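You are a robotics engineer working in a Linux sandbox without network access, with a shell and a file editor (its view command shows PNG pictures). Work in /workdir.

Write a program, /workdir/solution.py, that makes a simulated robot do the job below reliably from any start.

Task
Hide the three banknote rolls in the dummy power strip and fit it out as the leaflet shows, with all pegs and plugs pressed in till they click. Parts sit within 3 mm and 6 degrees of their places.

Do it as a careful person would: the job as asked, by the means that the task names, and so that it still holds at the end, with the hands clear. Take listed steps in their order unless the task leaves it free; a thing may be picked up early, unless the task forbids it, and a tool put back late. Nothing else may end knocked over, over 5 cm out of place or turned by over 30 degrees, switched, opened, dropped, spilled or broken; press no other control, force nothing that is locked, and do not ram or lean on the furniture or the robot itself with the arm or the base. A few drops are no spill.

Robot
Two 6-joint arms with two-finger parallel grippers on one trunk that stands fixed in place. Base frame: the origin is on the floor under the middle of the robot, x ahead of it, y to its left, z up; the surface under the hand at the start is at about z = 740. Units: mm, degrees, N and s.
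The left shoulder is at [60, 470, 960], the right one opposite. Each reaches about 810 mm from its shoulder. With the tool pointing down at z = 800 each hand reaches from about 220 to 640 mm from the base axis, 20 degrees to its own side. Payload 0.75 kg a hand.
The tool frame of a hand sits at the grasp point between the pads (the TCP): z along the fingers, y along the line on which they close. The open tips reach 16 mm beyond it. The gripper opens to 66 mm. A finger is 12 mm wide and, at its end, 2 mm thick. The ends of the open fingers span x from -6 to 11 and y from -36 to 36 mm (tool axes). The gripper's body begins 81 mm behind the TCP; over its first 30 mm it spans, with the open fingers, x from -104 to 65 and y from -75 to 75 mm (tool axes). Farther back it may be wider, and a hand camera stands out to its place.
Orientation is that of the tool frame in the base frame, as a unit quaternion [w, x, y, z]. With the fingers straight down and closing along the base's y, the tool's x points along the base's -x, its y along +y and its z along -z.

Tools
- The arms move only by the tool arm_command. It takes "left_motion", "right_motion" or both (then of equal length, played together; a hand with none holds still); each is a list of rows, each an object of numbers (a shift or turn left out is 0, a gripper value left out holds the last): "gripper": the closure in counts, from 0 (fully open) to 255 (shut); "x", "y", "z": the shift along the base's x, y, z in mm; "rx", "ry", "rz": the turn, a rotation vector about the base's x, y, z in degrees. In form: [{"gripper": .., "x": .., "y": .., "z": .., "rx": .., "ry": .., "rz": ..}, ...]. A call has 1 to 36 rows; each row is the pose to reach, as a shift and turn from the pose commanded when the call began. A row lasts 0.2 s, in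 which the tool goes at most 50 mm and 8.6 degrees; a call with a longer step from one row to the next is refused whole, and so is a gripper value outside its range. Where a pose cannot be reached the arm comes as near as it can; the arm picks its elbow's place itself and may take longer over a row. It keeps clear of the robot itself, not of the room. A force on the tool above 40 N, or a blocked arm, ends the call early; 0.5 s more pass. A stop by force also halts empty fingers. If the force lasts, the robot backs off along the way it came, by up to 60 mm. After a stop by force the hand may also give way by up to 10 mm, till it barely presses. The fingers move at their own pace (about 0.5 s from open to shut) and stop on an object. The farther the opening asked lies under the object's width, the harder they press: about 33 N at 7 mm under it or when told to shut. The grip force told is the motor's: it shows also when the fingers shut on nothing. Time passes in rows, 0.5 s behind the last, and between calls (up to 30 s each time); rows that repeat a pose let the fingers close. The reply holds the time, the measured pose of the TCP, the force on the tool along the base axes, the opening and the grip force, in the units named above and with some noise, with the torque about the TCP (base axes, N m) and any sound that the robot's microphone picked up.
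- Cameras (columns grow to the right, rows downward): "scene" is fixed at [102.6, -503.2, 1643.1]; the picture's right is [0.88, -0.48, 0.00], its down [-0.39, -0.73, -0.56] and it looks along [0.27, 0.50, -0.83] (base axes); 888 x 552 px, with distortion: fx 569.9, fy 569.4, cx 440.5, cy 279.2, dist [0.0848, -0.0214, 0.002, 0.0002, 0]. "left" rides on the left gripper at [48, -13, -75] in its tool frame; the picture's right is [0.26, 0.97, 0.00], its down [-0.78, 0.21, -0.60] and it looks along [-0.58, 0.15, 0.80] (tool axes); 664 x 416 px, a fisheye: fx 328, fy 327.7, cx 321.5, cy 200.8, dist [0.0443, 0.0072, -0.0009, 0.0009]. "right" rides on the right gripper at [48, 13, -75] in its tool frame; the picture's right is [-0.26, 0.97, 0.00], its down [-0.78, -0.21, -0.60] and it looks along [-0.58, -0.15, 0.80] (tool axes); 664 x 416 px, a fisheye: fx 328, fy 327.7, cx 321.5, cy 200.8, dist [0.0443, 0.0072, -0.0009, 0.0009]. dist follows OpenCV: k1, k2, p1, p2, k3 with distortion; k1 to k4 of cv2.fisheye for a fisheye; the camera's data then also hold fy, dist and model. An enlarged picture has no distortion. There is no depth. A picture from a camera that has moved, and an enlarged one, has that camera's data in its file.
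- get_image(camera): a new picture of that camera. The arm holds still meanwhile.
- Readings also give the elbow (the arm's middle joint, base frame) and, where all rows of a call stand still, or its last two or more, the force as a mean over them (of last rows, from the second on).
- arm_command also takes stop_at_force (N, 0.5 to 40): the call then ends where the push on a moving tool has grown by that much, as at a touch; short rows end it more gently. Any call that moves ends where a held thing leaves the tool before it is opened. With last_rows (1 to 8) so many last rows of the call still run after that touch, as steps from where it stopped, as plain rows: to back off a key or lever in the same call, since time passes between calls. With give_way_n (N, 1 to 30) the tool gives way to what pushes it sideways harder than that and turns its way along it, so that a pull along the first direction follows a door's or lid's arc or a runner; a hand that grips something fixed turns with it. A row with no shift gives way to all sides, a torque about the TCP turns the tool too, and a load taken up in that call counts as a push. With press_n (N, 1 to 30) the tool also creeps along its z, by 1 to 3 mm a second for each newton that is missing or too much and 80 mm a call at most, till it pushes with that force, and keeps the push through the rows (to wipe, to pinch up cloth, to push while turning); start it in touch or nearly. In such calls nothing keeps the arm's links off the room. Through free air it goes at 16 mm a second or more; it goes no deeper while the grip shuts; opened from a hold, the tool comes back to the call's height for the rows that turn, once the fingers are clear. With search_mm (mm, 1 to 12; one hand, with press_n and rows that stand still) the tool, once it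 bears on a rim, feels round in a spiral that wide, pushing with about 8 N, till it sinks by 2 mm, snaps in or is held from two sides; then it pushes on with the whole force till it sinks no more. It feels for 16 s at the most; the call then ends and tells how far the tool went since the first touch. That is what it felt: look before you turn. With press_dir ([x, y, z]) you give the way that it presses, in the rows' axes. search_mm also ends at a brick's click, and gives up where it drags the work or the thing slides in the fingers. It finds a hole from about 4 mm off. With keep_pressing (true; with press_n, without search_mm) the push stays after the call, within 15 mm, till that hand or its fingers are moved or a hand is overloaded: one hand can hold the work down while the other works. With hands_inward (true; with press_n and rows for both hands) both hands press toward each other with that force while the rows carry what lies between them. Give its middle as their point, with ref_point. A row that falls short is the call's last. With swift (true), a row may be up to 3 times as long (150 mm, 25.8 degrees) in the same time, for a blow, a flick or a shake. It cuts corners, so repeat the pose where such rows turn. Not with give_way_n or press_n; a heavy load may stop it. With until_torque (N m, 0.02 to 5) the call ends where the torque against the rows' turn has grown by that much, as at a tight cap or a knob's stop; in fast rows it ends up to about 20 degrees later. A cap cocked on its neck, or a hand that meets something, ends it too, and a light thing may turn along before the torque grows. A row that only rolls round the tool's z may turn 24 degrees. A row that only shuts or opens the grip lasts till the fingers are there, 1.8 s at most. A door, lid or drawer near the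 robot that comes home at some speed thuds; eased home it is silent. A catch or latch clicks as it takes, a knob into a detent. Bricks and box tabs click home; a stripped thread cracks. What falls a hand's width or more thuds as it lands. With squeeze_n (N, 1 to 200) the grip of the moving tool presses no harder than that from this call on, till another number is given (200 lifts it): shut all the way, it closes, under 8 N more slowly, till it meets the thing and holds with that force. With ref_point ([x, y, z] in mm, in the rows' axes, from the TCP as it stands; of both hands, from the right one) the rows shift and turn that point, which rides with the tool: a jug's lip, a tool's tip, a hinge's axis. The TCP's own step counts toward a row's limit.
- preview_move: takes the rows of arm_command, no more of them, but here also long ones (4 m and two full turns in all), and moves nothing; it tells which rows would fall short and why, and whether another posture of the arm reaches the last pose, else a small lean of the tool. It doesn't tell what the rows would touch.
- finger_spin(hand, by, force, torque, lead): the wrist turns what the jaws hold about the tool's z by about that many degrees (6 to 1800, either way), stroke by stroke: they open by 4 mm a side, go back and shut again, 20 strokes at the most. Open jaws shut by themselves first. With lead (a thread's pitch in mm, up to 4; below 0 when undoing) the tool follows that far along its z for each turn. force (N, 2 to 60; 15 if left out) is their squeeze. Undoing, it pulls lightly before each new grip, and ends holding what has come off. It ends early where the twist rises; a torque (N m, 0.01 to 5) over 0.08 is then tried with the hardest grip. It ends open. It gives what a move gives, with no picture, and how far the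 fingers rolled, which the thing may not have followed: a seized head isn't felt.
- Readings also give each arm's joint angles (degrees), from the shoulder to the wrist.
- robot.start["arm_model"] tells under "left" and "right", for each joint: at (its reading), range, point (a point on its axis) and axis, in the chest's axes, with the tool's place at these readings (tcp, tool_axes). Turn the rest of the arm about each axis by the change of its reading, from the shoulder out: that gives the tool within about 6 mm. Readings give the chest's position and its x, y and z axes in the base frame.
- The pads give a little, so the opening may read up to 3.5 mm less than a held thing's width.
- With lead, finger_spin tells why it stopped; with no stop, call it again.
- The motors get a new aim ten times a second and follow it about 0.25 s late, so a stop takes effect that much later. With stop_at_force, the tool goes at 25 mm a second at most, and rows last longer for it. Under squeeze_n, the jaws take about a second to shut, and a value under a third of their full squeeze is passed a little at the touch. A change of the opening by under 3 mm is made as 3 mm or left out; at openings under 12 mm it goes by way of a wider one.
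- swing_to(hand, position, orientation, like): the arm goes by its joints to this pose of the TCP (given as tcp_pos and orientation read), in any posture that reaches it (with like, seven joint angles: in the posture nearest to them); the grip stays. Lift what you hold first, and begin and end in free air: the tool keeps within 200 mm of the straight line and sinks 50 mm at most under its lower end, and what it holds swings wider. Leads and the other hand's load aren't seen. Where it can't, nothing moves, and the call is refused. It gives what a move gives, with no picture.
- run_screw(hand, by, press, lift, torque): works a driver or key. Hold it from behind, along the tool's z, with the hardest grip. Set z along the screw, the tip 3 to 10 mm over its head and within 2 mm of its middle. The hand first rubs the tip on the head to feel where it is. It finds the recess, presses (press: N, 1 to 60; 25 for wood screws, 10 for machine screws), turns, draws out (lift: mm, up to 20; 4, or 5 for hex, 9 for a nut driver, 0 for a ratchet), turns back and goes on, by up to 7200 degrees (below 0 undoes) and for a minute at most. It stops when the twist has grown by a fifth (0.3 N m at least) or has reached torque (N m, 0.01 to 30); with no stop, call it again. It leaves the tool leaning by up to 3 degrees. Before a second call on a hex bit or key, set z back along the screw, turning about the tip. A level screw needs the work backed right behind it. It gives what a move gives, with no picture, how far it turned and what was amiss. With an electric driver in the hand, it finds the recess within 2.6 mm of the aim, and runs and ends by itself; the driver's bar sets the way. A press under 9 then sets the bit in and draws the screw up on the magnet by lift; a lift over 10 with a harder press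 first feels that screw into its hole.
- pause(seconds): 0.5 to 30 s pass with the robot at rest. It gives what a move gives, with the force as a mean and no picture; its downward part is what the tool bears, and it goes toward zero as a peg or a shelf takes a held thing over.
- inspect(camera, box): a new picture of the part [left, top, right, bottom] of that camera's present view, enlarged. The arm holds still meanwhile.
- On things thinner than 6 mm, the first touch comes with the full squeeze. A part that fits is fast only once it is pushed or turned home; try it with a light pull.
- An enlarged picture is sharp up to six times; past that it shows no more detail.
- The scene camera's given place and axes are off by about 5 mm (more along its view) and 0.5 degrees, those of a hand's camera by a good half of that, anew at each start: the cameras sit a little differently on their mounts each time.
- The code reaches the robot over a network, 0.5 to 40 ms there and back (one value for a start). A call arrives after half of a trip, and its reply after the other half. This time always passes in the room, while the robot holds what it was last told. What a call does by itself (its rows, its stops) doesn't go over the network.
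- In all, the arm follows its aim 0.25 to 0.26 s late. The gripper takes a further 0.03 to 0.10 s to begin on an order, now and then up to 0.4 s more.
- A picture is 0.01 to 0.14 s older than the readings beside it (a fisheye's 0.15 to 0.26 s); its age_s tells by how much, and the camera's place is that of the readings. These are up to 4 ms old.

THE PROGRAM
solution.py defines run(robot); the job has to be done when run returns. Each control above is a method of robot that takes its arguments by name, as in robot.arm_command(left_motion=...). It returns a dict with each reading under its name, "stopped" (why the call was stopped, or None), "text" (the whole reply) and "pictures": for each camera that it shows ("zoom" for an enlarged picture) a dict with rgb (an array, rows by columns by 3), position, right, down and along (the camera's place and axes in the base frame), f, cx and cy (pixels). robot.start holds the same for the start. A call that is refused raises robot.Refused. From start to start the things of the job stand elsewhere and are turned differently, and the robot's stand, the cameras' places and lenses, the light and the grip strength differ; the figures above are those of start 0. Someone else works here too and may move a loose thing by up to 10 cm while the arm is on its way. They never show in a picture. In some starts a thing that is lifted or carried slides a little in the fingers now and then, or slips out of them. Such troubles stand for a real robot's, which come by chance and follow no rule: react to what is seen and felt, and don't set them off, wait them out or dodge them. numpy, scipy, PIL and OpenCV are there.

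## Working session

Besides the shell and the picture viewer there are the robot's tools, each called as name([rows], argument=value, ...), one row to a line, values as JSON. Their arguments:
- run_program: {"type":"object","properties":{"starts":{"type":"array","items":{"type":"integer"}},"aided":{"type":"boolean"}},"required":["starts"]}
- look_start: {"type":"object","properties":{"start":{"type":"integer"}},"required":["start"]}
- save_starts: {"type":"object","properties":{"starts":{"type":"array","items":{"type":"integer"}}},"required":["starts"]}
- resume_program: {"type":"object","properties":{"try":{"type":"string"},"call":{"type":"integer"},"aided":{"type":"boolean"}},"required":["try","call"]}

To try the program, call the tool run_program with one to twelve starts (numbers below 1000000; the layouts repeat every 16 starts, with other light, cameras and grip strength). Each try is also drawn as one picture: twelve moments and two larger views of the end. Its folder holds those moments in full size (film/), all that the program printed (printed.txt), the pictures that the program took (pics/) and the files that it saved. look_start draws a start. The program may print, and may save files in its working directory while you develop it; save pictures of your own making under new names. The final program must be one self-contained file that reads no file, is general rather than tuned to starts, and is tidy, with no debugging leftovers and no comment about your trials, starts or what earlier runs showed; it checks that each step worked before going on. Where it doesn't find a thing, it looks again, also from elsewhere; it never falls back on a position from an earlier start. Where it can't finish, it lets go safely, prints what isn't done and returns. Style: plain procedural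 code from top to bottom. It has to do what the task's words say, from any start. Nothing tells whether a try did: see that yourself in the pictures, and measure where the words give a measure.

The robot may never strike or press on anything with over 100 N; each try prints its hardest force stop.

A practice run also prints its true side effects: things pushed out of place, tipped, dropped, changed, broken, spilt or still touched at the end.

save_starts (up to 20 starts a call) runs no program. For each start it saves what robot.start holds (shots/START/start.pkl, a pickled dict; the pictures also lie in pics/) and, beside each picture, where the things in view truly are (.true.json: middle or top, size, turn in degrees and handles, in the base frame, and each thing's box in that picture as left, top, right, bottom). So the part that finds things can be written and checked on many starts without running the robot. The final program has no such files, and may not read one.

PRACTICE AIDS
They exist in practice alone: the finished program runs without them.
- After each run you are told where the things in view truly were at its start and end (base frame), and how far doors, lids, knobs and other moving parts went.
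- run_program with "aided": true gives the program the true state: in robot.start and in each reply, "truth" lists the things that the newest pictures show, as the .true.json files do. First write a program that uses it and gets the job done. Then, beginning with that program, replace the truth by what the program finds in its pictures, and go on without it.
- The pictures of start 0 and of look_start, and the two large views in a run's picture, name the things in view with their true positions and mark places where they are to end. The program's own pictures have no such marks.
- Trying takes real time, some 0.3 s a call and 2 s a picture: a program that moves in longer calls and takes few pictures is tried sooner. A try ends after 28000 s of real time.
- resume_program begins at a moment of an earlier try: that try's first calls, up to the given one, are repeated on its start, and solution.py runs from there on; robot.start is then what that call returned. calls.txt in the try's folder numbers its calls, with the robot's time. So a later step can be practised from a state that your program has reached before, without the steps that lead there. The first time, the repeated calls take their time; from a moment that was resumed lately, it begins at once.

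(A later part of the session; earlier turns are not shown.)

```bash
cd /workdir; cat src/k_job.py; cat dev/e9.py; cat dev/mk.sh; cat dev/final.sh; cat dev/ed.py
```

```text
# ---------------------------------------------------------------- the job

STEPS = (('roll 1', 'roll 2', 'roll 3'), ('deck',), ('switch', 'red socket', 'yellow socket', 'green socket', 'blue socket'),
         ('frame',), ('left peg', 'right peg'), ('charger', 'adaptor', 'night light', 'repeller'), ('stick',))
PATIENCE = 5000


def off_seat(part, pose):
    """The step from the part's seat to the pose."""
    return step_between(seat_pose(part), nearest_twin(part, pose, seat_pose(part)))


def in_mouth(part, pose):
    """Whether the part stands in its seat at this pose, if not yet all the way down."""
    off = off_seat(part, pose)
    return length(off[:2]) < 6 and off[2] < part['depth'] - 2 and length(off[3:]) < 25


def judge_seat(part):
    """Mark the part as seated if it is seen down in its seat and has been pressed home where it needs that."""
    off = off_seat(part, part['pose'])
    say('   off seat', off, part['pressed'])
    if part['clicks']:
        home = in_mouth(part, part['pose']) and (part['clicked'] and off[2] < 4 or part['pressed'] >= 3 and off[2] < 1.5)
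    else:
        home = length(off[:2]) < 3.5 and off[2] < 2.2 and length(off[3:5]) < 4 and abs(off[5]) < 12
    if home:
        part['pose'] = part['last'] = nudged(seat_pose(part), np.clip(off, -0.6, 0.6) * (1, 1, 0, 0, 0, 1) * bool(part['sites']))
        part.update(seated=True, doubt=spread(0.5, 0.5, 0.2, 0.2, 0.2, 0.8 if part['sites'] else 0.15))


def give_up_hold(part):
    """Lower the hands that still grip the part as far as there is room, and open them."""
    hands, heights = holders(part), height_map()
    goals = {hand: shift(0, 0, 2 - max(2, headroom(heights, tool_pose(hand), hand_points(hand)))) @ tool_pose(hand)
             for hand in hands if ARM[hand]['width'] > 2.5}
    try:
        if goals:
            straight(goals, pace=0.4)
    except Setback as setback:
        print('lowering %s: %s' % (part['name'], setback))
    part['pose'] = tool_pose(hands[0]) @ ARM[hands[0]]['grip']
    for hand in hands:
        ARM[hand]['load'] = None
    set_width(hands, 66)
    lose(part)


def back_off():
    """After a setback, take stock of what the hands hold and lift them clear."""
    call('arm_command', **{hand + '_motion': [{}] * 4 for hand in HANDS})
    for hand in HANDS:
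        if ARM[hand]['load'] is not None and ARM[hand]['width'] < 2.5:
            give_up_hold(ARM[hand]['load'])
    low = [hand for hand in HANDS if tool_pose(hand)[2, 3] < 150]
    if low:
        straight({hand: drawn_back(tool_pose(hand), 30) for hand in low}, pace=0.5)


def attempt(label, action, *arguments):
    """Carry out the action; after a setback, report it and back off. Returns the action's result, or None."""
    try:
        return action(*arguments)
    except Setback as setback:
        say('   SETBACK', setback)
        print('%s: %s' % (label, setback))
        ROBOT['setbacks'] += 1
    for _ in range(3):
        try:
            return back_off()
        except Setback as setback:
            say('   SETBACK in back off', setback)
            print('backing off: %s' % setback)
    return None


def make_room(part):
    """Move away a loose part that keeps the hands from this one or from its seat, if there is such a part."""
    choose = choose_grasp if part['sites'] else choose_ends

    def gap(other):
        return min(distance(other['pose'], pose)[0] for pose in (part['pose'], seat_pose(part)))

    near = [other for other in placed_parts(part) if other['sites'] and not other['seated'] and gap(other) < 135 + part['radius']]
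    for other in sorted(near, key=gap):
        pose, other['pose'] = other['pose'], None
        helps = choose(part) is not None
        other['pose'] = pose
        if helps and choose_grasp(other, False) is not None:
            work_on(other, False)
            return


def advance(part, due):
    """One round of work on the part: find it, then take it and put it down or press it home. Returns whether that is all."""
    if not holders(part):
        if not locate(part):
            raise Setback('it is not to be seen')
        if due:
            judge_seat(part)
        if part['seated']:
            return True
        if part['clicks'] and due and in_mouth(part, part['pose']):
            watch(part, [press_home(part)])
            judge_seat(part)
            return part['seated']
        plan = choose_grasp(part, due) if part['sites'] else choose_ends(part)
        if plan is None:
            if due:
                make_room(part)
            raise Setback('there is no way to take it')
        say('   plan', plan.get('cost'), plan['room'], plan['width'], [(h, (part['pose'] @ g)[:3, 2]) for h, g in plan['grasps'].items()], part['pose'][:3, 3])
        take(part, plan)
    hands = holders(part)
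    if put(part, due):
        watch(part, hands)
        judge_seat(part)
    return part['seated'] or not due


def set_down(part):
    """Empty the hands that hold the part."""
    for action, arguments in [(put, (part, False))] * 3 + [(give_up_hold, (part,))]:
        if holders(part):
            attempt(part['name'], action, *arguments)


def work_on(part, due=True):
    """Bring the part to its seat, or only to a better place if it is not due yet. The hands end empty."""
    checkpoint(part['name'])
    for k in range(9):
        say(part['name'], k, ROBOT['clock'])
        setbacks = ROBOT['setbacks']
        if ROBOT['clock'] > PATIENCE or attempt(part['name'], advance, part, due):
            break
        part['setbacks'] += ROBOT['setbacks'] > setbacks
        if k % 3 == 2:
            set_down(part)
            if part['pose'] is None:
                break
    set_down(part)


def clear_the_way():
    """Move the pegs and plugs that would be out of the hands' reach once the strip is built up."""
    built = [PARTS[name] for step in STEPS[1:5] for name in step]
    for part in (PARTS[name] for step in STEPS[4:6] for name in step):
        if cost_after(part, [other for other in built if other is not part]) >= 100 > cost_after(part, []):
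            work_on(part, False)


def inspect_step(parts):
    """Look along the strip once more, and unmark the parts that are not in their seats any longer."""
    views = [look_from(*viewpoint(hand, np.array([0, SIDE[hand] * 70, 50.0]), 150)[1:]) for hand in HANDS]
    for part in (part for part in parts if part['seated']):
        _, seen, quality = rating(part, part['pose'], views, screens_for(part))
        say('   check', part['name'], seen, quality)
        if quality < (0.4 if part['clicked'] else 0.6) and seen > 0.15:
            part.update(seated=False, doubt=LEANING)


def build():
    """Take the leaflet's steps in their order. A step that has not worked is taken up again after a new survey."""
    failures, steps = 0, [[PARTS[name] for name in step] for step in STEPS]
    attempt('survey', survey)
    while failures < 7 and ROBOT['clock'] < PATIENCE and not all(part['seated'] for part in PARTS.values()):
        k, parts = next((k, parts) for k, parts in enumerate(steps) if not all(part['seated'] for part in parts))
        if STEPS[k] == ('deck',):
            clear_the_way()
        for part in best_order(parts):
            if not part['seated']:
                work_on(part)
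            if part['pose'] is None and failures < 2:
                break
        left_open = not parts[0]['sites'] and not parts[0]['seated']
        attempt('check', inspect_step, steps[k - 1] if left_open else parts)
        if not all(part['seated'] for part in parts):
            failures += 1
            attempt('survey', survey)


def begin(robot):
    """Learn the arms and their cameras, and find the board. Returns whether it is found."""
    ROBOT.update(api=robot, clicks=0, setbacks=0)
    PARTS.update(new_parts())
    learn_arms(robot.start)
    find_board(robot.start['pictures']['scene'])
    for hand in HANDS:
        calibrate_camera(hand, robot.start['pictures'][hand])
    if not any(find_board(call('get_image', camera='scene')['pictures']['scene']) for _ in range(3)):
        return False
    for hand in HANDS:
        look_from(*viewpoint(hand, np.array([-30, SIDE[hand] * 110, 15.0]), 150)[1:])
    return True


def run(robot):
    if attempt('start', begin, robot):
        build()
    else:
        print('The power strip was not found.')
    for hand in HANDS:
        attempt('parking', park, hand)
    undone = [name for name, part in PARTS.items() if not part['seated']]
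    print('Not done: %s.' % ', '.join(undone) if undone else 'The rolls are hidden and the power strip is fitted out.')


_run = run


def run(robot):
    robot = Counted(robot)
    if LAST == 'resume':
        restore(robot)
        ROBOT.setdefault('setbacks', 0)
        globals()['begin'] = lambda robot: True
        globals()['survey'], keep = (lambda: globals().update(survey=keep)), survey
    _run(robot)
    say('UNDONE', [n for n, p in PARTS.items() if not p['seated']], 'setbacks', ROBOT['setbacks'])
    checkpoint('end')
#!/bin/bash
cd /workdir; cat src/[a-y]_*.py dev/tap.py dev/${2:-e3}.py > solution.py; echo "LAST = '${1:-stick}'" >> solution.py; python -m py_compile solution.py
#!/bin/bash
cd /workdir; cat src/[a-y]_*.py | grep -v '^ *\(say\|snapshot\|checkpoint\)(' > solution.py; python -m py_compile solution.py && wc solution.py
def sub(f,a,b,n=1):
    f='/workdir/'+f; s=open(f).read(); assert a in s,(f,a); open(f,'w').write(s.replace(a,b) if n==0 else s.replace(a,b,n))
def cut(f,a,b,new):
    f='/workdir/'+f; s=open(f).read(); i=s.index(a); j=s.index(b,i) if b else len(s); open(f,'w').write(s[:i]+new+s[j:])
```

```bash
cd /workdir; cat dev/t15.py; cat dev/t16.py; ls runs | tail -50; cat dev/exp_head.py
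```

```text
import glob,re,collections
import numpy as np
rows=collections.defaultdict(list)
for f in sorted(glob.glob('/workdir/runs/0[23][089]_start*/log.txt')):
    if not re.search(r'/0(28|29|30)_',f): continue
    part=None; kind='held'; cur=None
    for l in open(f):
        if l.startswith('==='): part=' '.join(l.split('clock')[0].split()[2:])
        elif 'thumb' in l: kind='thumb '+l.split()[1]+' '+l.split()[2]
        elif ' place ' in l: kind='held'
        elif ' push ' in l:
            fz=float(l.split()[1])
            if fz==0: cur=dict(f=f.split('/')[-2],kind=kind,snap=False,stop=False,force=0); rows[part].append(cur)
            cur['force']=fz; cur['read']=[float(x) for x in l.split('[')[1].split(']')[0].split()][:3]
        elif cur is not None and '#' in l and 'arm_command' in l:
            if 'snap' in l: cur['snap']=True
            if 'force' in l.lower() and 'None' not in l: cur['stop']=True
        elif 'off seat' in l: cur=None
for p,rs in rows.items():
    h=[r for r in rs if r['kind']=='held']; t=[r for r in rs if r['kind']!='held']
    print(p,'held',len(h),'snap',sum(r['snap'] for r in h),'stop',sum(r['stop'] for r in h),'| thumb',len(t),'snap',sum(r['snap'] for r in t),'stop',sum(r['stop'] for r in t), 'force at snap',np.percentile([r['force'] for r in rs if r['snap']],[10,50,90,100]))
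for p,rs in rows.items():
    for r in rs:
        if not r['snap']: print('  ',p,r)
from lib import *
for run,name,word in (('028_start8','repeller','repeller'),('028_start9','repeller','repeller'),('028_start9','night light','night'),('028_start14','night light','night'),('029_start25','night light','night'),('029_start24','night light','night'),('030_start31','repeller','repeller'),('028_start11','night light','night')):
    T=trace(run); last=None; print(run,name)
    for r in T:
        t=[t for t in things(r) if word in t['name']]
        p=r['parts'][name]
        s=[x for x in things(r) if ('blue socket' if name=='repeller' else 'green socket') in x['name']]
        if t and t[0]['centre'][2]>805 and t[0]['centre'][2]<830 and s:
            row=(list(np.array(t[0]['centre'])-np.r_[s[0]['centre'][:2],0]),t[0].get('tilt'),p['pressed'],p.get('clicked'))
            row=str(row).replace('np.float64','')
            if row!=last: print('   ',r['call'],r['tag'],row)
            last=row
026_start1
027_start0
027_start1
027_start10
027_start2
027_start3
027_start4
027_start5
027_start9
028_start11
028_start12
028_start13
028_start14
028_start15
028_start5
028_start6
028_start7
028_start8
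028_start9
029_start16
029_start17
029_start18
029_start19
029_start20
029_start21
029_start22
029_start24
029_start25
029_start26
029_start29
029_start30
030_start23
030_start27
030_start28
030_start31
030_start33
030_start46
031_start33
032_start100
032_start101
032_start102
032_start103
032_start104
032_start105
032_start106
032_start107
032_start108
032_start109
032_start110
032_start111
import pickle, time
LOG=[]; ROB=[None]; CMD={}; LAST={}
def call(name,**k):
    t=time.time()
    r=getattr(ROB[0],name)(**k)
    LAST.update(r)
    LOG.append((name,k,dict(r),time.time()-t,{h:CMD[h].copy() for h in CMD}))
    return r
def begin(robot):
    ROB[0]=robot; LAST.update(robot.start)
    for h in HANDS: learn_arm(h,robot.start); CMD[h]=read_joints(h,robot.start)
    LOG.append(('start',{},dict(robot.start),0,dict(CMD)))
def goq(tg,grip=None,rate=6,hold=0):
    N=max(1,int(np.ceil(max(max(np.abs(q-CMD[h]).max()/rate,np.abs(q-CMD[h]).sum()/8,np.abs(q-CMD[h])[:3].sum()/3.5) for h,q in tg.items()))))
    q0={h:CMD[h].copy() for h in tg}
    for a in range(0,N,18):
        k={}
        for h,q in tg.items():
            T0=forward(h,CMD[h]); rows=[]
            for i in list(range(a,min(N,a+18)))+[min(N,a+18)-1]*hold:
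                CMD[h]=q0[h]+(q-q0[h])*(i+1)/N
                rows.append(dict(zip(('x','y','z','rx','ry','rz'),map(float,step_between(T0,forward(h,CMD[h])))),**({} if grip is None else {'gripper':grip})))
            k[h+'_motion']=rows
        r=call('arm_command',**k)
        if r['stopped']: print('STOPPED',r['stopped'])
    return r
def O(p,yaw,tilt,roll=0): return shift(p)@turn(EZ,yaw)@turn(EY,-tilt)@DOWNWARD@turn(EZ,roll)
def go(tg,**k): return goq({h:backward(h,T)[0] for h,T in tg.items()},**k)
def end(): pickle.dump(LOG,open('log.pkl','wb'))
```

```bash
cd /workdir/dev; export OMP_NUM_THREADS=1; python t15.py 2>&1 | cut -c1-230; python t16.py 2>&1 | cut -c1-150
```

```text
left peg held 26 snap 24 stop 2 | thumb 2 snap 2 stop 0 force at snap [15. 18. 21. 26.]
right peg held 26 snap 25 stop 2 | thumb 1 snap 1 stop 0 force at snap [15. 18. 21. 30.]
charger held 26 snap 25 stop 0 | thumb 0 snap 0 stop 0 force at snap [12. 15. 18. 22.]
night light held 26 snap 21 stop 9 | thumb 10 snap 5 stop 7 force at snap [15. 18. 26. 26.]
adaptor held 25 snap 25 stop 0 | thumb 0 snap 0 stop 0 force at snap [18. 20. 22. 24.]
repeller held 26 snap 23 stop 4 | thumb 5 snap 1 stop 4 force at snap [18. 22. 26. 26.]
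stick held 24 snap 24 stop 0 | thumb 0 snap 0 stop 0 force at snap [12.  15.  19.4 22. ]
   left peg {'f': '028_start12', 'kind': 'held', 'snap': False, 'stop': True, 'force': 26.0, 'read': [-4.02, -7.69, 29.29]}
   left peg {'f': '028_start8', 'kind': 'held', 'snap': False, 'stop': True, 'force': 22.0, 'read': [-12.01, -0.59, 32.31]}
   right peg {'f': '028_start12', 'kind': 'held', 'snap': False, 'stop': True, 'force': 26.0, 'read': [-6.22, 3.26, 34.5]}
   charger {'f': '028_start14', 'kind': 'held', 'snap': False, 'stop': False, 'force': 26.0, 'read': [5.89, -8.74, 28.02]}
   night light {'f': '028_start11', 'kind': 'held', 'snap': False, 'stop': True, 'force': 23.82, 'read': [-13.19, 6.83, 21.92]}
   night light {'f': '028_start14', 'kind': 'held', 'snap': False, 'stop': True, 'force': 24.0, 'read': [-0.99, 0.7, 26.53]}
   night light {'f': '028_start14', 'kind': 'thumb right -30.0', 'snap': False, 'stop': True, 'force': 24.0, 'read': [-13.42, -13.95, 24.95]}
   night light {'f': '028_start14', 'kind': 'thumb right -30.0', 'snap': False, 'stop': True, 'force': 24.0, 'read': [16.65, 9.47, 31.22]}
   night light {'f': '028_start14', 'kind': 'thumb right -25.0', 'snap': False, 'stop': True, 'force': 26.0, 'read': [17.67, 11.67, 27.01]}
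   night light {'f': '028_start14', 'kind': 'thumb right -25.0', 'snap': False, 'stop': True, 'force': 24.0, 'read': [-16.38, -15.61, 23.38]}
   night light {'f': '028_start9', 'kind': 'held', 'snap': False, 'stop': True, 'force': 22.0, 'read': [-6.42, -8.54, 23.54]}
   night light {'f': '029_start24', 'kind': 'held', 'snap': False, 'stop': True, 'force': 26.0, 'read': [-13.31, -4.08, 25.62]}
   night light {'f': '029_start25', 'kind': 'held', 'snap': False, 'stop': True, 'force': 26.0, 'read': [-11.82, 8.89, 26.63]}
   night light {'f': '029_start25', 'kind': 'thumb left -30.0', 'snap': False, 'stop': True, 'force': 24.0, 'read': [-3.84, 4.6, 25.55]}
   repeller {'f': '028_start8', 'kind': 'held', 'snap': False, 'stop': True, 'force': 26.0, 'read': [-3.73, 6.58, 22.86]}
   repeller {'f': '028_start8', 'kind': 'thumb right -20.0', 'snap': False, 'stop': True, 'force': 24.8, 'read': [9.02, 11.92, 30.53]}
   repeller {'f': '028_start8', 'kind': 'thumb right -15.0', 'snap': False, 'stop': True, 'force': 24.0, 'read': [7.94, 10.23, 23.25]}
   repeller {'f': '028_start9', 'kind': 'held', 'snap': False, 'stop': True, 'force': 21.91, 'read': [18.26, 18.34, 19.31]}
   repeller {'f': '028_start9', 'kind': 'thumb right -35.0', 'snap': False, 'stop': True, 'force': 22.0, 'read': [-2.76, -0.77, 24.47]}
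   repeller {'f': '028_start9', 'kind': 'thumb right -35.0', 'snap': False, 'stop': True, 'force': 22.0, 'read': [-1.54, -1.56, 25.11]}
   repeller {'f': '030_start31', 'kind': 'held', 'snap': False, 'stop': True, 'force': 26.0, 'read': [5.4, 11.71, 22.66]}
028_start8 repeller
    1214 load ([(0.0), (-1.0), (825.0)], 1, 0, False)
    1229 watch ([(0.0), (-2.0), (814.0)], 4, 1, False)
    1233 watch ([(0.0), (-1.0), (814.0)], 4, 1, False)
    1251 watch ([(0.0), (0.0), (813.0)], 1, 2, False)
    1274 watch ([(0.0), (0.0), (813.0)], 1, 3, False)
    1313 at ([(0.0), (0.0), (813.0)], 0, 3, False)
028_start9 repeller
    1180 load ([(0.0), (-1.0), (826.0)], 0, 0, False)
    1194 watch ([(-1.0), (0.0), (816.0)], 1, 1, False)
    1217 watch ([(0.0), (-1.0), (814.0)], 4, 2, False)
    1239 watch ([(0.0), (-1.0), (814.0)], 3, 3, False)
028_start9 night light
    853 watch ([(0.0), (-2.0), (820.0)], 4, 1, False)
    870 watch ([(0.0), (0.0), (819.0)], 0, 2, True)
    951 watch ([(0.0), (-1.0), (819.0)], 0, 2, True)
    1039 load ([(0.0), (0.0), (819.0)], 0, 2, True)
    1102 load ([(0.0), (-1.0), (819.0)], 0, 2, True)
    1180 load ([(0.0), (0.0), (819.0)], 0, 2, True)
    1313 load ([(0.0), (0.0), (818.0)], 0, 2, True)
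    1321 watch ([(0.0), (0.0), (819.0)], 0, 2, True)
028_start14 night light
    962 load ([(-1.0), (0.0), (829.0)], 1, 0, False)
    976 watch ([(-1.0), (-2.0), (822.0)], 5, 1, False)
    998 watch ([(0.0), (-2.0), (820.0)], 5, 2, False)
    1022 watch ([(0.0), (-2.0), (820.0)], 4, 3, False)
    1046 watch ([(0.0), (-2.0), (820.0)], 4, 4, False)
    1069 watch ([(0.0), (-2.0), (820.0)], 4, 5, False)
    1092 watch ([(0.0), (-1.0), (819.0)], 1, 6, True)
    1118 load ([(0.0), (-1.0), (819.0)], 0, 6, True)
    1134 load ([(0.0), (0.0), (819.0)], 0, 6, True)
029_start25 night light
    994 load ([(1.0), (-3.0), (828.0)], 5, 0, False)
    1062 watch ([(0.0), (2.0), (820.0)], 4, 1, False)
    1086 watch ([(0.0), (2.0), (820.0)], 4, 2, False)
    1109 watch ([(0.0), (-1.0), (819.0)], 1, 3, True)
    1182 load ([(0.0), (0.0), (819.0)], 1, 3, True)
    1194 watch ([(0.0), (-1.0), (819.0)], 1, 3, True)
    1282 watch ([(0.0), (0.0), (819.0)], 1, 3, True)
    1319 load ([(0.0), (-1.0), (819.0)], 1, 3, True)
    1330 watch ([(0.0), (0.0), (819.0)], 1, 3, True)
    1408 watch ([(0.0), (-1.0), (819.0)], 1, 3, True)
029_start24 night light
    919 watch ([(0.0), (-2.0), (820.0)], 4, 1, False)
    943 watch ([(0.0), (0.0), (819.0)], 1, 2, True)
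    966 load ([(0.0), (0.0), (819.0)], 0, 2, True)
    994 watch ([(0.0), (-1.0), (819.0)], 0, 2, True)
    1099 load ([(0.0), (0.0), (819.0)], 0, 2, True)
030_start31 repeller
    1478 load ([(0.0), (1.0), (825.0)], 1, 0, False)
    1493 watch ([(0.0), (0.0), (816.0)], 1, 1, False)
    1498 watch ([(0.0), (-1.0), (816.0)], 1, 1, False)
    1514 watch ([(0.0), (0.0), (813.0)], 2, 2, True)
028_start11 night light
    836 watch ([(0.0), (1.0), (820.0)], 4, 1, False)
    855 watch ([(0.0), (0.0), (819.0)], 1, 2, True)
    892 load ([(0.0), (1.0), (819.0)], 1, 2, True)
    902 watch ([(0.0), (0.0), (819.0)], 1, 2, True)
    1027 watch ([(0.0), (1.0), (819.0)], 1, 2, True)
```

```bash
cd /workdir; cat dev/tap.py; cat dev/f.sh; ls runs/028_start9 runs/028_start9/states; cat runs/032_start104/printed.txt runs/032_start105/printed.txt
```

```text
import pickle, copy, glob, os, time
OUT = open('log.txt', 'w')
CALLS = [0]


class Counted:
    def __init__(self, robot):
        self.robot, self.start, self.Refused = robot, robot.start, robot.Refused

    def __getattr__(self, name):
        def call(**kw):
            CALLS[0] += 1
            reply = getattr(self.robot, name)(**kw)
            if name != 'get_image':
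                extra = [l for l in reply['text'].split('\n') if any(w in l.lower() for w in ('sound', 'click', 'thud', 'short', 'heard', 'press', 'search', 'gave', 'sank'))]
                if extra or reply['stopped']: say('      #%d' % CALLS[0], name, reply['stopped'], extra)
            elif 'truth' in reply:
                TRUTH[:] = [reply['truth']]
            return reply
        return call


TRUTH = []


def say(*a):
    with np.printoptions(suppress=True, precision=2, linewidth=250):
        print(*[str(round(float(x), 2) if isinstance(x, (float, np.floating)) else x).replace('array', '').replace('\n', '') for x in a], file=OUT, flush=True)


def packed(view):
    d = {k: v for k, v in view.items() if k not in ('rgb', 'distances', 'screens', 'gains', 'shown')}
    d['png'] = cv2.imencode('.png', view['rgb'].astype(np.uint8))[1]
    return d


def state():
    arms = {h: {k: (v['name'] if k == 'load' and v is not None else copy.deepcopy(v)) for k, v in ARM[h].items()} for h in HANDS}
    parts = {n: {k: copy.deepcopy(p.get(k)) for k in ('pose', 'doubt', 'seated', 'last', 'setbacks', 'pressed', 'clicked')} for n, p in PARTS.items()}
    return dict(arms=arms, parts=parts, robot={k: copy.deepcopy(ROBOT[k]) for k in ROBOT if k not in ('api', 'heights')}, call=CALLS[0])


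def snapshot(tag, view=None, **more):
    with open('trace.pkl', 'ab') as f:
        pickle.dump(dict(state(), tag=tag, view=None if view is None else packed(view), truth=TRUTH[0] if TRUTH else None, **more), f)


def checkpoint(tag):
    reply = ROBOT['api'].pause(seconds=0.5); take_readings(reply)
    say('=== #%d' % CALLS[0], tag, 'clock', ROBOT['clock'], 'cpu', time.process_time())
    key = '_'.join('%d' % round(x / 2) for h in HANDS for x in reply[h + '_tcp_pos'])
    os.makedirs('states', exist_ok=True)
    pickle.dump(dict(state(), where=np.r_[reply['left_tcp_pos'], reply['right_tcp_pos']]), open('states/%d.pkl' % CALLS[0], 'wb'))


def restore(robot):
    S = robot.start; where = np.r_[S['left_tcp_pos'], S['right_tcp_pos']]
    k = os.getcwd().split('start')[-1].split('_')[0]
    found = [pickle.load(open(f, 'rb')) for f in glob.glob('/workdir/runs/*_start%s*/states/*.pkl' % k)]
    st = min(found, key=lambda s: length(s['where'] - where) + abs(s['robot']['clock'] - S['clock']))
    say('restored', st['call'], length(st['where'] - where), st['robot']['clock'] - S['clock'])
    PARTS.update(new_parts()); ROBOT.update(dict(clicks=0), **st['robot'], api=robot); CALLS[0] = st['call']
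    for n, p in st['parts'].items(): PARTS[n].update({k: v for k, v in p.items() if v is not None or k != 'clicked'})
    for h, a in st['arms'].items(): ARM[h] = dict(a, load=PARTS.get(a['load']))


_look_from = look_from
NOW = ['']


def look_from(hand, pose):
    view = _look_from(hand, pose)
    snapshot('at', view, hand=hand, name='at ' + NOW[0])
    return view
#!/bin/bash
# f.sh RUN FROMCALL TOCALL : sections whose checkpoint call is in range
awk -v a="$2" -v b="$3" '/^=== /{n=substr($2,2)+0} n>=a&&n<b' /workdir/runs/$1/log.txt | grep -v "  over\|  width \|   found${X:+\\|$X}" | sed 's/innov.*//; s/trim.*//; s/  */ /g' | cut -c1-${W:-150}
runs/028_start9:
calls.txt
film
film.png
log.txt
pics
printed.txt
solution.py
states
trace.pkl

runs/028_start9/states:
1050.pkl
115.pkl
1246.pkl
1329.pkl
156.pkl
218.pkl
258.pkl
293.pkl
380.pkl
40.pkl
418.pkl
493.pkl
603.pkl
680.pkl
761.pkl
77.pkl
871.pkl
952.pkl
The rolls are hidden and the power strip is fitted out.
The rolls are hidden and the power strip is fitted out.
```

```bash
cd /workdir/dev; W=190 ./f.sh 028_start9 1050 1246 | tail -75
```

```text
 there repeller 0.83 0.44
 there repeller 0.78 0.43
 miss 0.47 [([-0.1 , 0.39, 0.48, 0.21, -0.64, -0.09])]
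 widths [38.9] 40
 grip right 0.62 0.85 [-3.92 -0.55 0.06 0.15 0.16 0.65] 
 place True 8 0.0 2.05
 grip right 0.94 0.94 [-0.07 0.14 0.14 -0.18 0.04 -0.02] 
 grip right 0.98 0.98 [-0.05 -0.03 0.08 -0.03 -0.12 0.02] 
 grip right 1.0 1.0 [-0.07 -0.02 0.01 0.04 -0.14 0.04] 
 settle 0 0.24 [-0.21 -0.22]
 grip right 0.97 0.97 [-0.01 -0.03 0.05 0.01 0.07 0.01] 
 settle 1 0.87 [-0.48 -0.51]
 settle 2 0.39 [-0.11 -0.99]
 grip right 1.0 1.0 [-0.03 -0.02 0.01 0.02 -0.07 0.01] 
 settle 3 0.15 [-0.99 -0.17]
 grip right 1.0 1.0 [-0.03 -0.01 -0.03 0.01 -0.05 -0. ] 
 settle 4 0.19 [-0.89 -0.94]
 settle 5 0.83 [ 0. -0.]
 grip right 0.98 0.98 [-0.01 0.01 0.02 -0.01 -0.05 -0.02] 
 settle 6 0.17 [ 0.25 -1.34]
 grip right 0.96 0.96 [-0.02 -0.01 -0.02 0. -0.05 0. ] 
 settle 7 0.2 [-1.35 0.17]
 grip right 0.95 0.95 [-0.04 -0. 0.01 -0.01 -0.04 -0.02] 
 push 0.0 read [-26.59 -13.55 6.86 0.09 -0.11 -0.36] off [-0.22 1.79 10.57] [-0.18 0.44 0.11] 
 push 4.0 read [28.6 18.16 -5.84 0.2 0.11 0.34] off [-1.23 0.93 10.86] [ 0.07 -0.39 -0. ] 
 push 6.79 read [-17.6 -6.53 9.69 0.26 -0.24 -0.16] off [-1.28 1.52 9.04] [ 0.08 -0.08 0.28] 
 push 10.79 read [15.95 13.21 8.65 0.24 0.06 0.35] off [-1.41 1.24 7.4 ] [-0.16 -0.38 0.33] 
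 push 13.79 read [-7.79 0.94 16.1 0.3 -0.18 -0.1 ] off [-1.18 1.56 6.39] [-0.06 0.04 0.04] 
 push 16.79 read [ 2.65 7.74 17.51 0.37 -0.21 -0.17] off [-1.11 1.87 6.67] [ 0.08 -0.09 0.09] 
 push 18.79 read [14.85 15.43 18.05 0.4 -0.03 0.11] off [-1.14 2.12 6.73] [ 0.24 -0.19 0.15] 
 push 20.79 read [23.86 20.87 18.18 0.57 0.14 0.21] off [-1.3 2.15 7.01] [ 0.23 -0.19 0.18] 
 push 21.91 read [18.26 18.34 19.31 0.8 0.06 0.11] off [-1.48 2.03 7.12] [ 0.2 0.12 -0. ] 
 #1189 arm_command stopped in row 2 (right hand): the force on the tool passed its limit at 40 N (the readings are from after the stop); the commanded pose is now the measured one []
 there repeller 1.0 0.89
 off seat [ 0.56 1.55 1.28 -0.39 -1.08 0.04] 1
repeller 2 2043.3
 close repeller 0.98 0.99
 off seat [ 0.69 0.12 1.44 -0.33 -0.53 -0.44] 1
 thumb right -35.0 45.0 0.4
 there repeller 0.69 0.86
 stands [ 0.77 0.6 1.7 -0.15 -0.57 -0.5 ]
 touch [[0.98 0.83 2.74]]
 push 0.0 read [19.25 16.76 4.36 -0.17 0.39 0.02] off [1.45 1.51 4.44] [ 0.81 -1.46 -0.09] 
 push 4.0 read [-12.93 -11.06 4.64 0.21 -0.35 0.02] off [-1.16 0.28 5.27] [0.11 0.07 0.07] 
 push 8.0 read [-14.04 -12.09 8.38 0.46 -0.32 -0.01] off [-1.12 0.33 5.89] [-0.07 0.44 0.03] 
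 push 12.0 read [22.07 20.92 9.85 0. 0.03 -0.04] off [-2.29 -0.64 6.62] [-0.17 0.36 0.15] 
 push 15.0 read [-12.33 -10.62 16.1 0.3 -0.07 0.08] off [-1.44 -0.08 6.29] [-0.12 0.02 -0.04] 
 push 18.0 read [-13.48 -10.46 18.02 0.54 -0.49 -0.05] off [-1.8 -0.95 6.69] [-0.26 0.51 0.16] 
 push 20.0 read [-0.11 0.11 23.93 0.35 0.01 0.03] off [-1.13 -0.43 6.72] [-0.1 0.29 -0.19] 
 push 22.0 read [-2.76 -0.77 24.47 0.44 -0.18 -0.08] off [-0.83 -0.58 6.24] [-0.05 0.27 -0.04] 
 #1214 arm_command stopped in row 4 (right hand): the force on the tool passed its limit at 40 N (the readings are from after the stop); the commanded pose is now the measured one []
 there repeller 0.31 0.93
 off seat [-0.4 0.04 0.56 1.01 -1.31 -0.33] 2
repeller 3 2088.6
 close repeller 0.98 0.95
 off seat [ 0.01 0.53 -3.54 1.95 2.45 0.01] 2
 thumb right -35.0 45.0 0.39
 there repeller 0.79 0.9
 stands [ 0.44 0.59 -0.86 1.87 0. -0.02]
 touch [[0.9 0.86 3.41]]
 push 0.0 read [19.3 17.96 4.56 -0.28 0.3 0.03] off [1.34 0.47 2.53] [ 1.14 -1.76 0.2 ] 
 push 4.0 read [-17.23 -16.54 6.72 0.46 -0.24 -0.01] off [-0.53 -0.21 2.93] [-0.01 -0.26 0.33] 
 push 8.0 read [-12.26 -10.67 10.91 0.41 -0.36 0. ] off [-0.4 -0.21 3.47] [-0.17 0.37 0.18] 
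 push 12.0 read [23.18 19.43 9.2 0.16 0.09 -0.04] off [-3.11 -1.8 4.53] [-0.27 0.43 -0.01] 
 push 15.0 read [-15.62 -14.7 17.48 0.52 -0.29 -0.01] off [-0.89 -0.98 4.46] [-0.25 0.01 -0.21] 
 push 18.0 read [-6.55 -5.41 21.39 0.25 -0.12 -0.09] off [-0.59 -0.7 4.96] [ 0.06 0.42 -0.11] 
 push 20.0 read [10.02 7.49 26.44 0.12 0.36 -0.05] off [-0.57 -0.4 5.18] [-0.18 0.11 -0.08] 
 push 22.0 read [-1.54 -1.56 25.11 0.62 -0.44 -0.06] off [-0.42 -0.21 5.6 ] [-0.06 0.13 -0. ] 
 #1236 arm_command stopped in row 4 (right hand): the force on the tool passed its limit at 40 N (the readings are from after the stop); the commanded pose is now the measured one []
 there repeller 0.31 0.94
 off seat [-0.4 0.01 0.25 -0.15 -1.66 -0.21] 3
 check charger 0.9 0.85
 check adaptor 0.87 0.83
 check night light 0.98 0.72
 check repeller 0.99 0.96
```

```bash
cd /workdir/dev; W=190 ./f.sh 028_start14 891 1100 | grep -A200 -m1 " push" | head -130
```

```text
 push 0.0 read [ 4.46 1.99 8.41 -0.09 0.32 0.13] off [-1.13 1.92 10.09] [ 0.32 1.21 -0.49] 
 push 4.0 read [20.86 13.63 -4.64 0.21 0.13 -0.06] off [-1.74 0.04 8.51] [ 0.16 0.16 -0.2 ] 
 push 8.0 read [-13.11 -6.25 9.93 0.17 -0.25 -0.39] off [-1.32 0.08 7.59] [-0.01 0.47 0.06] 
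 push 12.0 read [11.68 7.88 12.97 0.56 -0.27 -0.53] off [-0.95 0.36 6.46] [ 0.35 0.36 -0.36] 
 push 15.0 read [-9.72 -3.32 15.82 0.51 -0.21 -0.63] off [-0.69 0.35 6.86] [ 0. 0.18 -0.2 ] 
 push 18.0 read [ 5.71 6.09 19.42 0.57 -0.43 -0.73] off [-0.41 0.19 7.36] [ 0.09 0.18 -0.08] 
 push 20.0 read [10.61 8.3 20.64 0.7 -0.02 -0.44] off [-0.21 -0.99 5.13] [-0.07 -0.02 -0.21] 
 push 22.0 read [-5.23 -0.25 23.03 0.53 -0.49 -0.74] off [-0.37 -1. 5.62] [-0.01 0.1 0.08] 
 push 24.0 read [-0.99 0.7 26.53 0.27 0.14 -0.29] off [-0.05 -0.7 5.79] [0.04 0.16 0.08] 
 #971 arm_command stopped in row 4 (right hand): the force on the tool passed its limit at 40 N (the readings are from after the stop); the commanded pose is now the measured one []
 there night light 0.98 0.88
 off seat [ 0.16 -0.61 3.21 3.57 0.51 -0.01] 1
night light 2 1708.9
 close night light 0.85 0.96
 off seat [ 1.78 -2.19 3.35 3.54 0.37 0.24] 1
 thumb right -30.0 45.0 0.21
 there night light 0.78 0.84
 stands [ 1.76 -1.63 3.48 3.54 0.45 -1.19]
 touch [[0.53 0.37 0.21]]
 push 0.0 read [ 7.19 5.09 4.07 -0.13 0.34 0.03] off [ 2.59 -3.85 3.61] [-0.43 0.66 0.34] 
 push 4.0 read [20.62 13.99 2.23 -0.16 0.31 0. ] off [ 1.14 -2.55 3.2 ] [-0.24 -0.15 -0.19] 
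 push 8.0 read [-10.92 -10.39 10.22 0.13 -0.35 0.01] off [-0.11 -2.29 3.21] [-0.31 0.27 0.23] 
 push 12.0 read [17.38 11.07 20.84 -0.31 0.19 0.1 ] off [ 0.58 -1.62 3.46] [-0.12 -0.03 0.01] 
 push 15.0 read [-6.37 -8.49 18.58 0.15 -0.4 0.04] off [ 0.07 -1.47 3.91] [-0.09 -0.08 -0.07] 
 push 18.0 read [-13.08 -13.15 20.15 0.05 -0.5 -0.01] off [-0.49 -1.09 4.27] [-0.26 0.36 0.2 ] 
 push 20.0 read [21.84 14.89 22.63 -0.33 0.09 0.05] off [-0.64 -1.3 4.66] [-0.27 0.25 0.23] 
 push 22.0 read [11.71 6.3 29.25 0.05 -0.2 -0.05] off [ 0.07 -1.08 4.57] [ 0.03 -0.05 -0.14] 
 push 24.0 read [-13.42 -13.95 24.95 0.26 -0.49 0.01] off [-0.87 -1.63 5.14] [-0.41 0.22 0.03] 
 #995 arm_command stopped in row 5 (right hand): the force on the tool passed its limit at 40 N (the readings are from after the stop); the commanded pose is now the measured one []
 there night light 0.39 0.71
 off seat [ 0.3 -0.87 3.85 5.22 1.76 -0.01] 2
night light 3 1753.0
 close night light 0.91 0.94
 off seat [ 1.87 -1.31 3.79 5.28 1.46 -3.06] 2
 thumb right -30.0 45.0 0.2
 there night light 0.6 0.73
 stands [ 1.57 -0.99 3.73 5.18 1.24 -4.48]
 touch [[-0.25 -0.28 -0.71]]
 push 0.0 read [ 9.43 7.04 -0.25 -0.22 0.26 -0.01] off [ 2.09 -5.1 2.83] [ 0.64 -1.01 0.32] 
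 push 4.0 read [-11.86 -12.23 8.41 0. -0.07 -0.04] off [ 0.92 -2.86 1.55] [-0.12 -0.18 -0.27] 
 push 8.0 read [-11.24 -12.67 12.72 0.13 -0.3 -0.06] off [ 1.53 -1.74 1.89] [-0.35 0.02 0.02] 
 push 12.0 read [18.34 12.31 10.48 -0.18 -0.02 0.06] off [-1.64 -2.14 2.92] [-0.3 0.24 0.09] 
 push 15.0 read [-10.66 -11.55 17. 0.15 -0.22 0.03] off [-0.73 -1.62 2.93] [-0.24 0.1 0.04] 
 push 18.0 read [ -9.68 -11.47 22.7 -0.05 -0.02 0. ] off [ 0.14 -1.18 3. ] [-0.22 0.12 0.01] 
 push 20.0 read [ 8.4 3.08 26.93 0.18 -0.46 -0.01] off [ 0.51 -0.86 3.22] [ 0.04 0.02 -0.08] 
 push 22.0 read [-6.89 -9.12 25.13 0.3 -0.46 -0.06] off [ 0.1 -0.99 3.81] [-0.17 0.06 0.2 ] 
 push 24.0 read [16.65 9.47 31.22 -0.21 0.16 0.09] off [ 0.08 -1.05 4.13] [-0.18 0.14 0.02] 
 #1019 arm_command stopped in row 4 (right hand): the force on the tool passed its limit at 40 N (the readings are from after the stop); the commanded pose is now the measured one []
 there night light 0.28 0.81
 off seat [ 0.08 -0.72 2.73 4.56 0.47 -0.01] 3
night light 4 1795.9
 close night light 0.87 0.96
 off seat [ 1.05 -1.37 2.71 4.42 0.95 5.08] 3
 thumb right -25.0 45.0 0.31
 there night light 0.88 0.88
 stands [ 0.56 -1.13 2.77 4.36 0.75 4.94]
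 touch [[-0.01 0.08 -0.56]]
 push 0.0 read [12.62 9.45 1.82 -0.17 0.29 -0.01] off [ 1.23 -4.2 2.08] [ 0.38 -1.54 0.38] 
 push 4.0 read [-17.97 -17.03 5.27 0.16 -0.16 0.03] off [ 0.03 -2.26 1.2 ] [-0.24 0.07 -0.1 ] 
 push 8.0 read [ 4.2 0.72 13.15 -0.21 0.31 -0.05] off [ 0.93 -1.52 1.48] [-0.08 -0.17 -0.09] 
 push 12.0 read [10.54 6.22 18.4 -0.16 -0.06 0. ] off [ 0.66 -1.21 1.69] [-0.15 -0.04 0.1 ] 
 push 15.0 read [ 8.64 3.86 18.45 0.1 -0.47 0.04] off [ 0.3 -1.15 2.32] [-0.1 -0.06 0.12] 
 push 18.0 read [ 0.63 -3.24 20.29 0.2 -0.29 0.06] off [ 0.32 -1.04 2.66] [-0.06 -0.15 0.11] 
 push 20.0 read [ -9.5 -11.26 19.89 0.26 -0.37 0.09] off [-0.75 -1.2 3.13] [-0.27 0.46 -0.1 ] 
 push 22.0 read [23.44 16.45 20.77 -0.23 0.14 0.04] off [-1.8 -1.73 3.97] [-0.29 0.1 0.21] 
 push 24.0 read [-12.24 -13.82 23.9 -0.17 0.09 0.04] off [-1. -1.21 3.69] [-0.41 0.36 -0.07] 
 push 26.0 read [17.67 11.67 27.01 -0.41 0.13 0.02] off [-0.5 -0.93 3.86] [-0.31 0.24 -0.04] 
 #1043 arm_command stopped in row 4 (right hand): the force on the tool passed its limit at 40 N (the readings are from after the stop); the commanded pose is now the measured one []
 there night light 0.52 0.66
 off seat [ 0.31 -1.14 3.55 5.5 0.86 -0.01] 4
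night light 5 1839.3
 close night light 0.78 0.96
 off seat [ 0.72 -0.48 3.51 5.67 0.73 -2.22] 4
 thumb right -25.0 45.0 0.29
 there night light 0.84 0.84
 stands [ 0.79 -0.56 3.53 5.53 0.65 -1.97]
 touch [[0.03 0.04 0.43]]
 push 0.0 read [14.7 11.8 1.66 -0.18 0.24 0.01] off [ 1.23 -4.57 3.76] [ 0.43 -1.02 0.25] 
 push 4.0 read [-15.73 -14.51 3.81 0.02 -0.09 0.02] off [-0.78 -1.7 1.23] [-0.49 0.42 0.35] 
 push 8.0 read [20.79 15.84 7.04 -0.15 0.2 0.02] off [-1.46 -1.67 1.76] [-0.07 0.07 -0.12] 
 push 12.0 read [-13.09 -12. 13.07 0.11 -0.18 -0.02] off [-0.88 -1.4 1.64] [-0.22 0.19 -0.05] 
 push 15.0 read [11.05 7.39 21.44 -0.32 0.29 -0.02] off [ 0.8 -0.69 1.98] [ 0.02 -0.31 -0.07] 
 push 18.0 read [-4.86 -5.78 19.74 0.17 -0.49 -0.04] off [-0.25 -0.97 2.51] [-0.09 -0.07 -0.01] 
 push 20.0 read [-4.4 -4.69 20.34 0.26 -0.36 -0.01] off [-0.74 -1.5 2.85] [-0.25 0.14 0.09] 
 push 22.0 read [-3.08 -4.31 24.06 -0.2 0.17 0.03] off [-0.41 -1.35 2.99] [-0.22 0.05 0.07] 
 push 24.0 read [-16.38 -15.61 23.38 0.21 -0.38 0.09] off [ 0.01 -0.87 3.24] [-0.01 0.21 0.04] 
 #1066 arm_command stopped in row 5 (right hand): the force on the tool passed its limit at 40 N (the readings are from after the stop); the commanded pose is now the measured one []
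 there night light 0.48 0.75
 off seat [ 0.08 -0.96 3.36 5.16 0.11 -0.02] 5
night light 6 1880.9
 close night light 0.78 0.96
 off seat [ 0.79 -1.27 3.38 5.03 0.21 2.06] 5
 thumb right -25.0 45.0 0.28
 there night light 0.83 0.84
 stands [ 0.52 -1.07 3.43 4.96 0.23 1.16]
 touch [[-0.82 0.61 -0.91]]
 push 0.0 read [15.19 11.71 1.53 -0.15 0.29 0.01] off [-0.09 -4.09 2.36] [ 0.54 -0.85 -0.09] 
 push 4.0 read [-19.4 -17.07 4.76 0.06 -0.3 0.02] off [-1.02 -2.02 1.31] [-0.43 0.13 -0.02] 
 push 8.0 read [-14.4 -12.66 11.07 -0.31 0.21 -0.04] off [ 0.64 -1.36 1.6 ] [-0.12 -0.15 -0.12] 
 push 12.0 read [-1.51 -3.35 15.94 0.02 -0.34 0. ] off [-0.33 -1.03 1.64] [-0.12 0.24 0.22] 
 push 15.0 read [18.48 13.08 21.25 -0.24 0.27 0. ] off [-0.23 -1.21 2.07] [-0.15 -0.2 0.2 ] 
 push 18.0 read [-3.75 -5.72 19.89 0.02 -0.13 0.06] off [-1.35 -1.91 2.1 ] [-0.37 0.18 -0.08] 
 push 20.0 read [-17.53 -16.42 21.02 -0.06 -0.3 0. ] off [ 0.07 -1.33 2.25] [-0.28 0.15 -0.12] 
 push 22.0 read [22.78 16.76 25.12 -0.36 0.1 0. ] off [-0.9 -1.39 2.39] [-0.13 0.01 0.36] 
 push 22.13 read [-10.71 -10.74 23.42 -0.16 -0.05 0.04] off [-0.87 -1.45 2.43] [-0.18 0.35 0.24] 
 push 24.13 read [-4.08 -6.2 27.66 0.13 -0.33 0.05] off [-0.03 -1.08 2.34] [-0.06 0.16 -0.28] 
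 #1089 arm_command stopped in row 6 (right hand): the force on the tool passed its limit at 40 N (the readings are from after the stop); the commanded pose is now the measured one ['heard: s
 there night light 0.48 0.7
 off seat [ 0.35 -0.22 1.6 0.2 0.3 0. ] 6
=== #1093 repeller clock 1924.4 cpu 146.02
repeller 0 1924.4
 close repeller 0.9 1.0
 off seat [ -68.89 -269.56 -39.15 -75.99 -54.87 55.74] 0
 plan 2.33 2 40 [('right', ([ 0.53, -0.18, -0.83]))] [ -67.54 -377.16 19.86]
 there repeller 0.91 0.8
 there repeller 1.0 0.72
 miss 0.72 [([-0.1 , 0.02, -2.1 , -0.12, -0.96, -0.05])]
 widths [38.9] 40
 grip right 0.82 0.82 [-0.6 0.35 0.41 -0.98 -0.09 -0.62] 
 place True 8 0.0 0.9
 grip right 0.96 0.96 [-0.15 -0.24 0.07 0.3 0.05 0.24] 
 grip right 0.96 0.96 [-0.04 -0.07 0.05 0.1 -0.02 0.08] 
 grip right 0.98 0.98 [-0.06 -0.07 0.04 0.07 -0.08 0.05] 
 settle 0 0.15 [-0.23 -0.2 ]
 grip right 0.95 0.95 [-0.06 -0.06 -0.01 0.07 -0.15 0.03] 
 push 0.0 read [-20.26 -7.77 5.49 0.01 -0.09 -0.22] off [ 0.05 1.08 10.4 ] [ 0.05 1.04 -0.49] 
 push 4.0 read [20.94 8.81 -4.67 0.2 0.17 0.22] off [ 0.18 0.59 10.96] [ 0.01 -0.34 0.01] 
 push 8.0 read [-13.36 -2.24 8.11 0.22 -0.17 -0.23] off [-0.67 0.39 7.92] [-0.18 0.23 0.21] 
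 push 12.0 read [19.61 9.5 7.06 0.28 0.02 0.21] off [-0.57 0.78 5.57] [-0.02 -0.13 -0.11] 
 push 15.0 read [-7.17 1.32 15.54 0.52 -0.22 -0.24] off [-0.67 1.16 5.36] [ 0.1 -0.02 -0.2 ] 
```

```bash
cd /workdir/dev; grep -n "clicked\|'clicks'\|pressed" ../src/*.py | cut -c1-200
```

```text
../src/a_geometry.py:4:readings and shows how each part sits in the fingers. Each part is then taken, felt into its seat, pressed till it
../src/b_parts.py:214:            'depth': depth, 'drop': drop, 'clicks': clicks, 'homes': list(homes),
../src/b_parts.py:217:            'seated': False, 'pressed': 0, 'clicked': False, 'setbacks': 0}
../src/e_arms.py:122:    ROBOT['clicks'] += 'snap' in heard or 'click' in heard
../src/e_arms.py:283:    clicks, force, torques, trim = ROBOT['clicks'], 0.0, np.zeros(6), np.zeros(6)
../src/e_arms.py:288:        if ROBOT['clicks'] > clicks or height < -7:
../src/e_arms.py:303:    return ROBOT['clicks'] > clicks
../src/h_find.py:354:        middle, telling = apply(part['pose'], part['middle']), part['pose'][:3, 2] * (-1 if part['clicks'] else 1)
../src/j_handle.py:80:    part.update(seated=False, pressed=0, clicked=False)
../src/j_handle.py:217:    for gap in depth - np.array([0.5, 2.5, 4.5, 5.5])[:4 - part['clicks']]:
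../src/j_handle.py:221:    for push in (8, 14) if part['clicks'] else ():
../src/j_handle.py:256:        if height_over(part, place) > gap + 4 and part['clicks'] and gap < part['depth'] - 10:
../src/j_handle.py:261:    """Press the held part into its seat, if the fingers have room to follow it. Returns whether it clicked."""
../src/j_handle.py:264:    part['pressed'] += 1
../src/j_handle.py:271:    if part['clicks']:
../src/j_handle.py:272:        part['doubt'] = spread(0.6, 0.6, 2.5, 1, 1, 1) if part['clicked'] else spread(1.5, 1.5, 3.5, 6, 6, 2)
../src/j_handle.py:282:    place, clicks = choose_place(part, due), ROBOT['clicks']
../src/j_handle.py:291:    if place['seat'] and part['clicks']:
../src/j_handle.py:292:        part['clicked'] = ROBOT['clicks'] > clicks or drive_home(part, place)
../src/j_handle.py:296:        stand_in_seat(part, height * (part['clicks'] and not part['clicked']))
../src/j_handle.py:325:    part['pressed'] += 1
../src/j_handle.py:326:    part['clicked'] |= bear_down(hand, shift(apply(seat_pose(part), top)) @ tools[best], tips[best])
../src/j_handle.py:327:    stand_in_seat(part, 0 if part['clicked'] else 4)
../src/k_job.py:22:    """Mark the part as seated if it is seen down in its seat and has been pressed home where it needs that."""
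../src/k_job.py:24:    say('   off seat', off, part['pressed'])
../src/k_job.py:25:    if part['clicks']:
../src/k_job.py:26:        home = in_mouth(part, part['pose']) and (part['clicked'] and off[2] < 4 or part['pressed'] >= 3 and off[2] < 1.5)
../src/k_job.py:105:        if part['clicks'] and due and in_mouth(part, part['pose']):
../src/k_job.py:160:        if quality < (0.4 if part['clicked'] else 0.6) and seen > 0.15:
```

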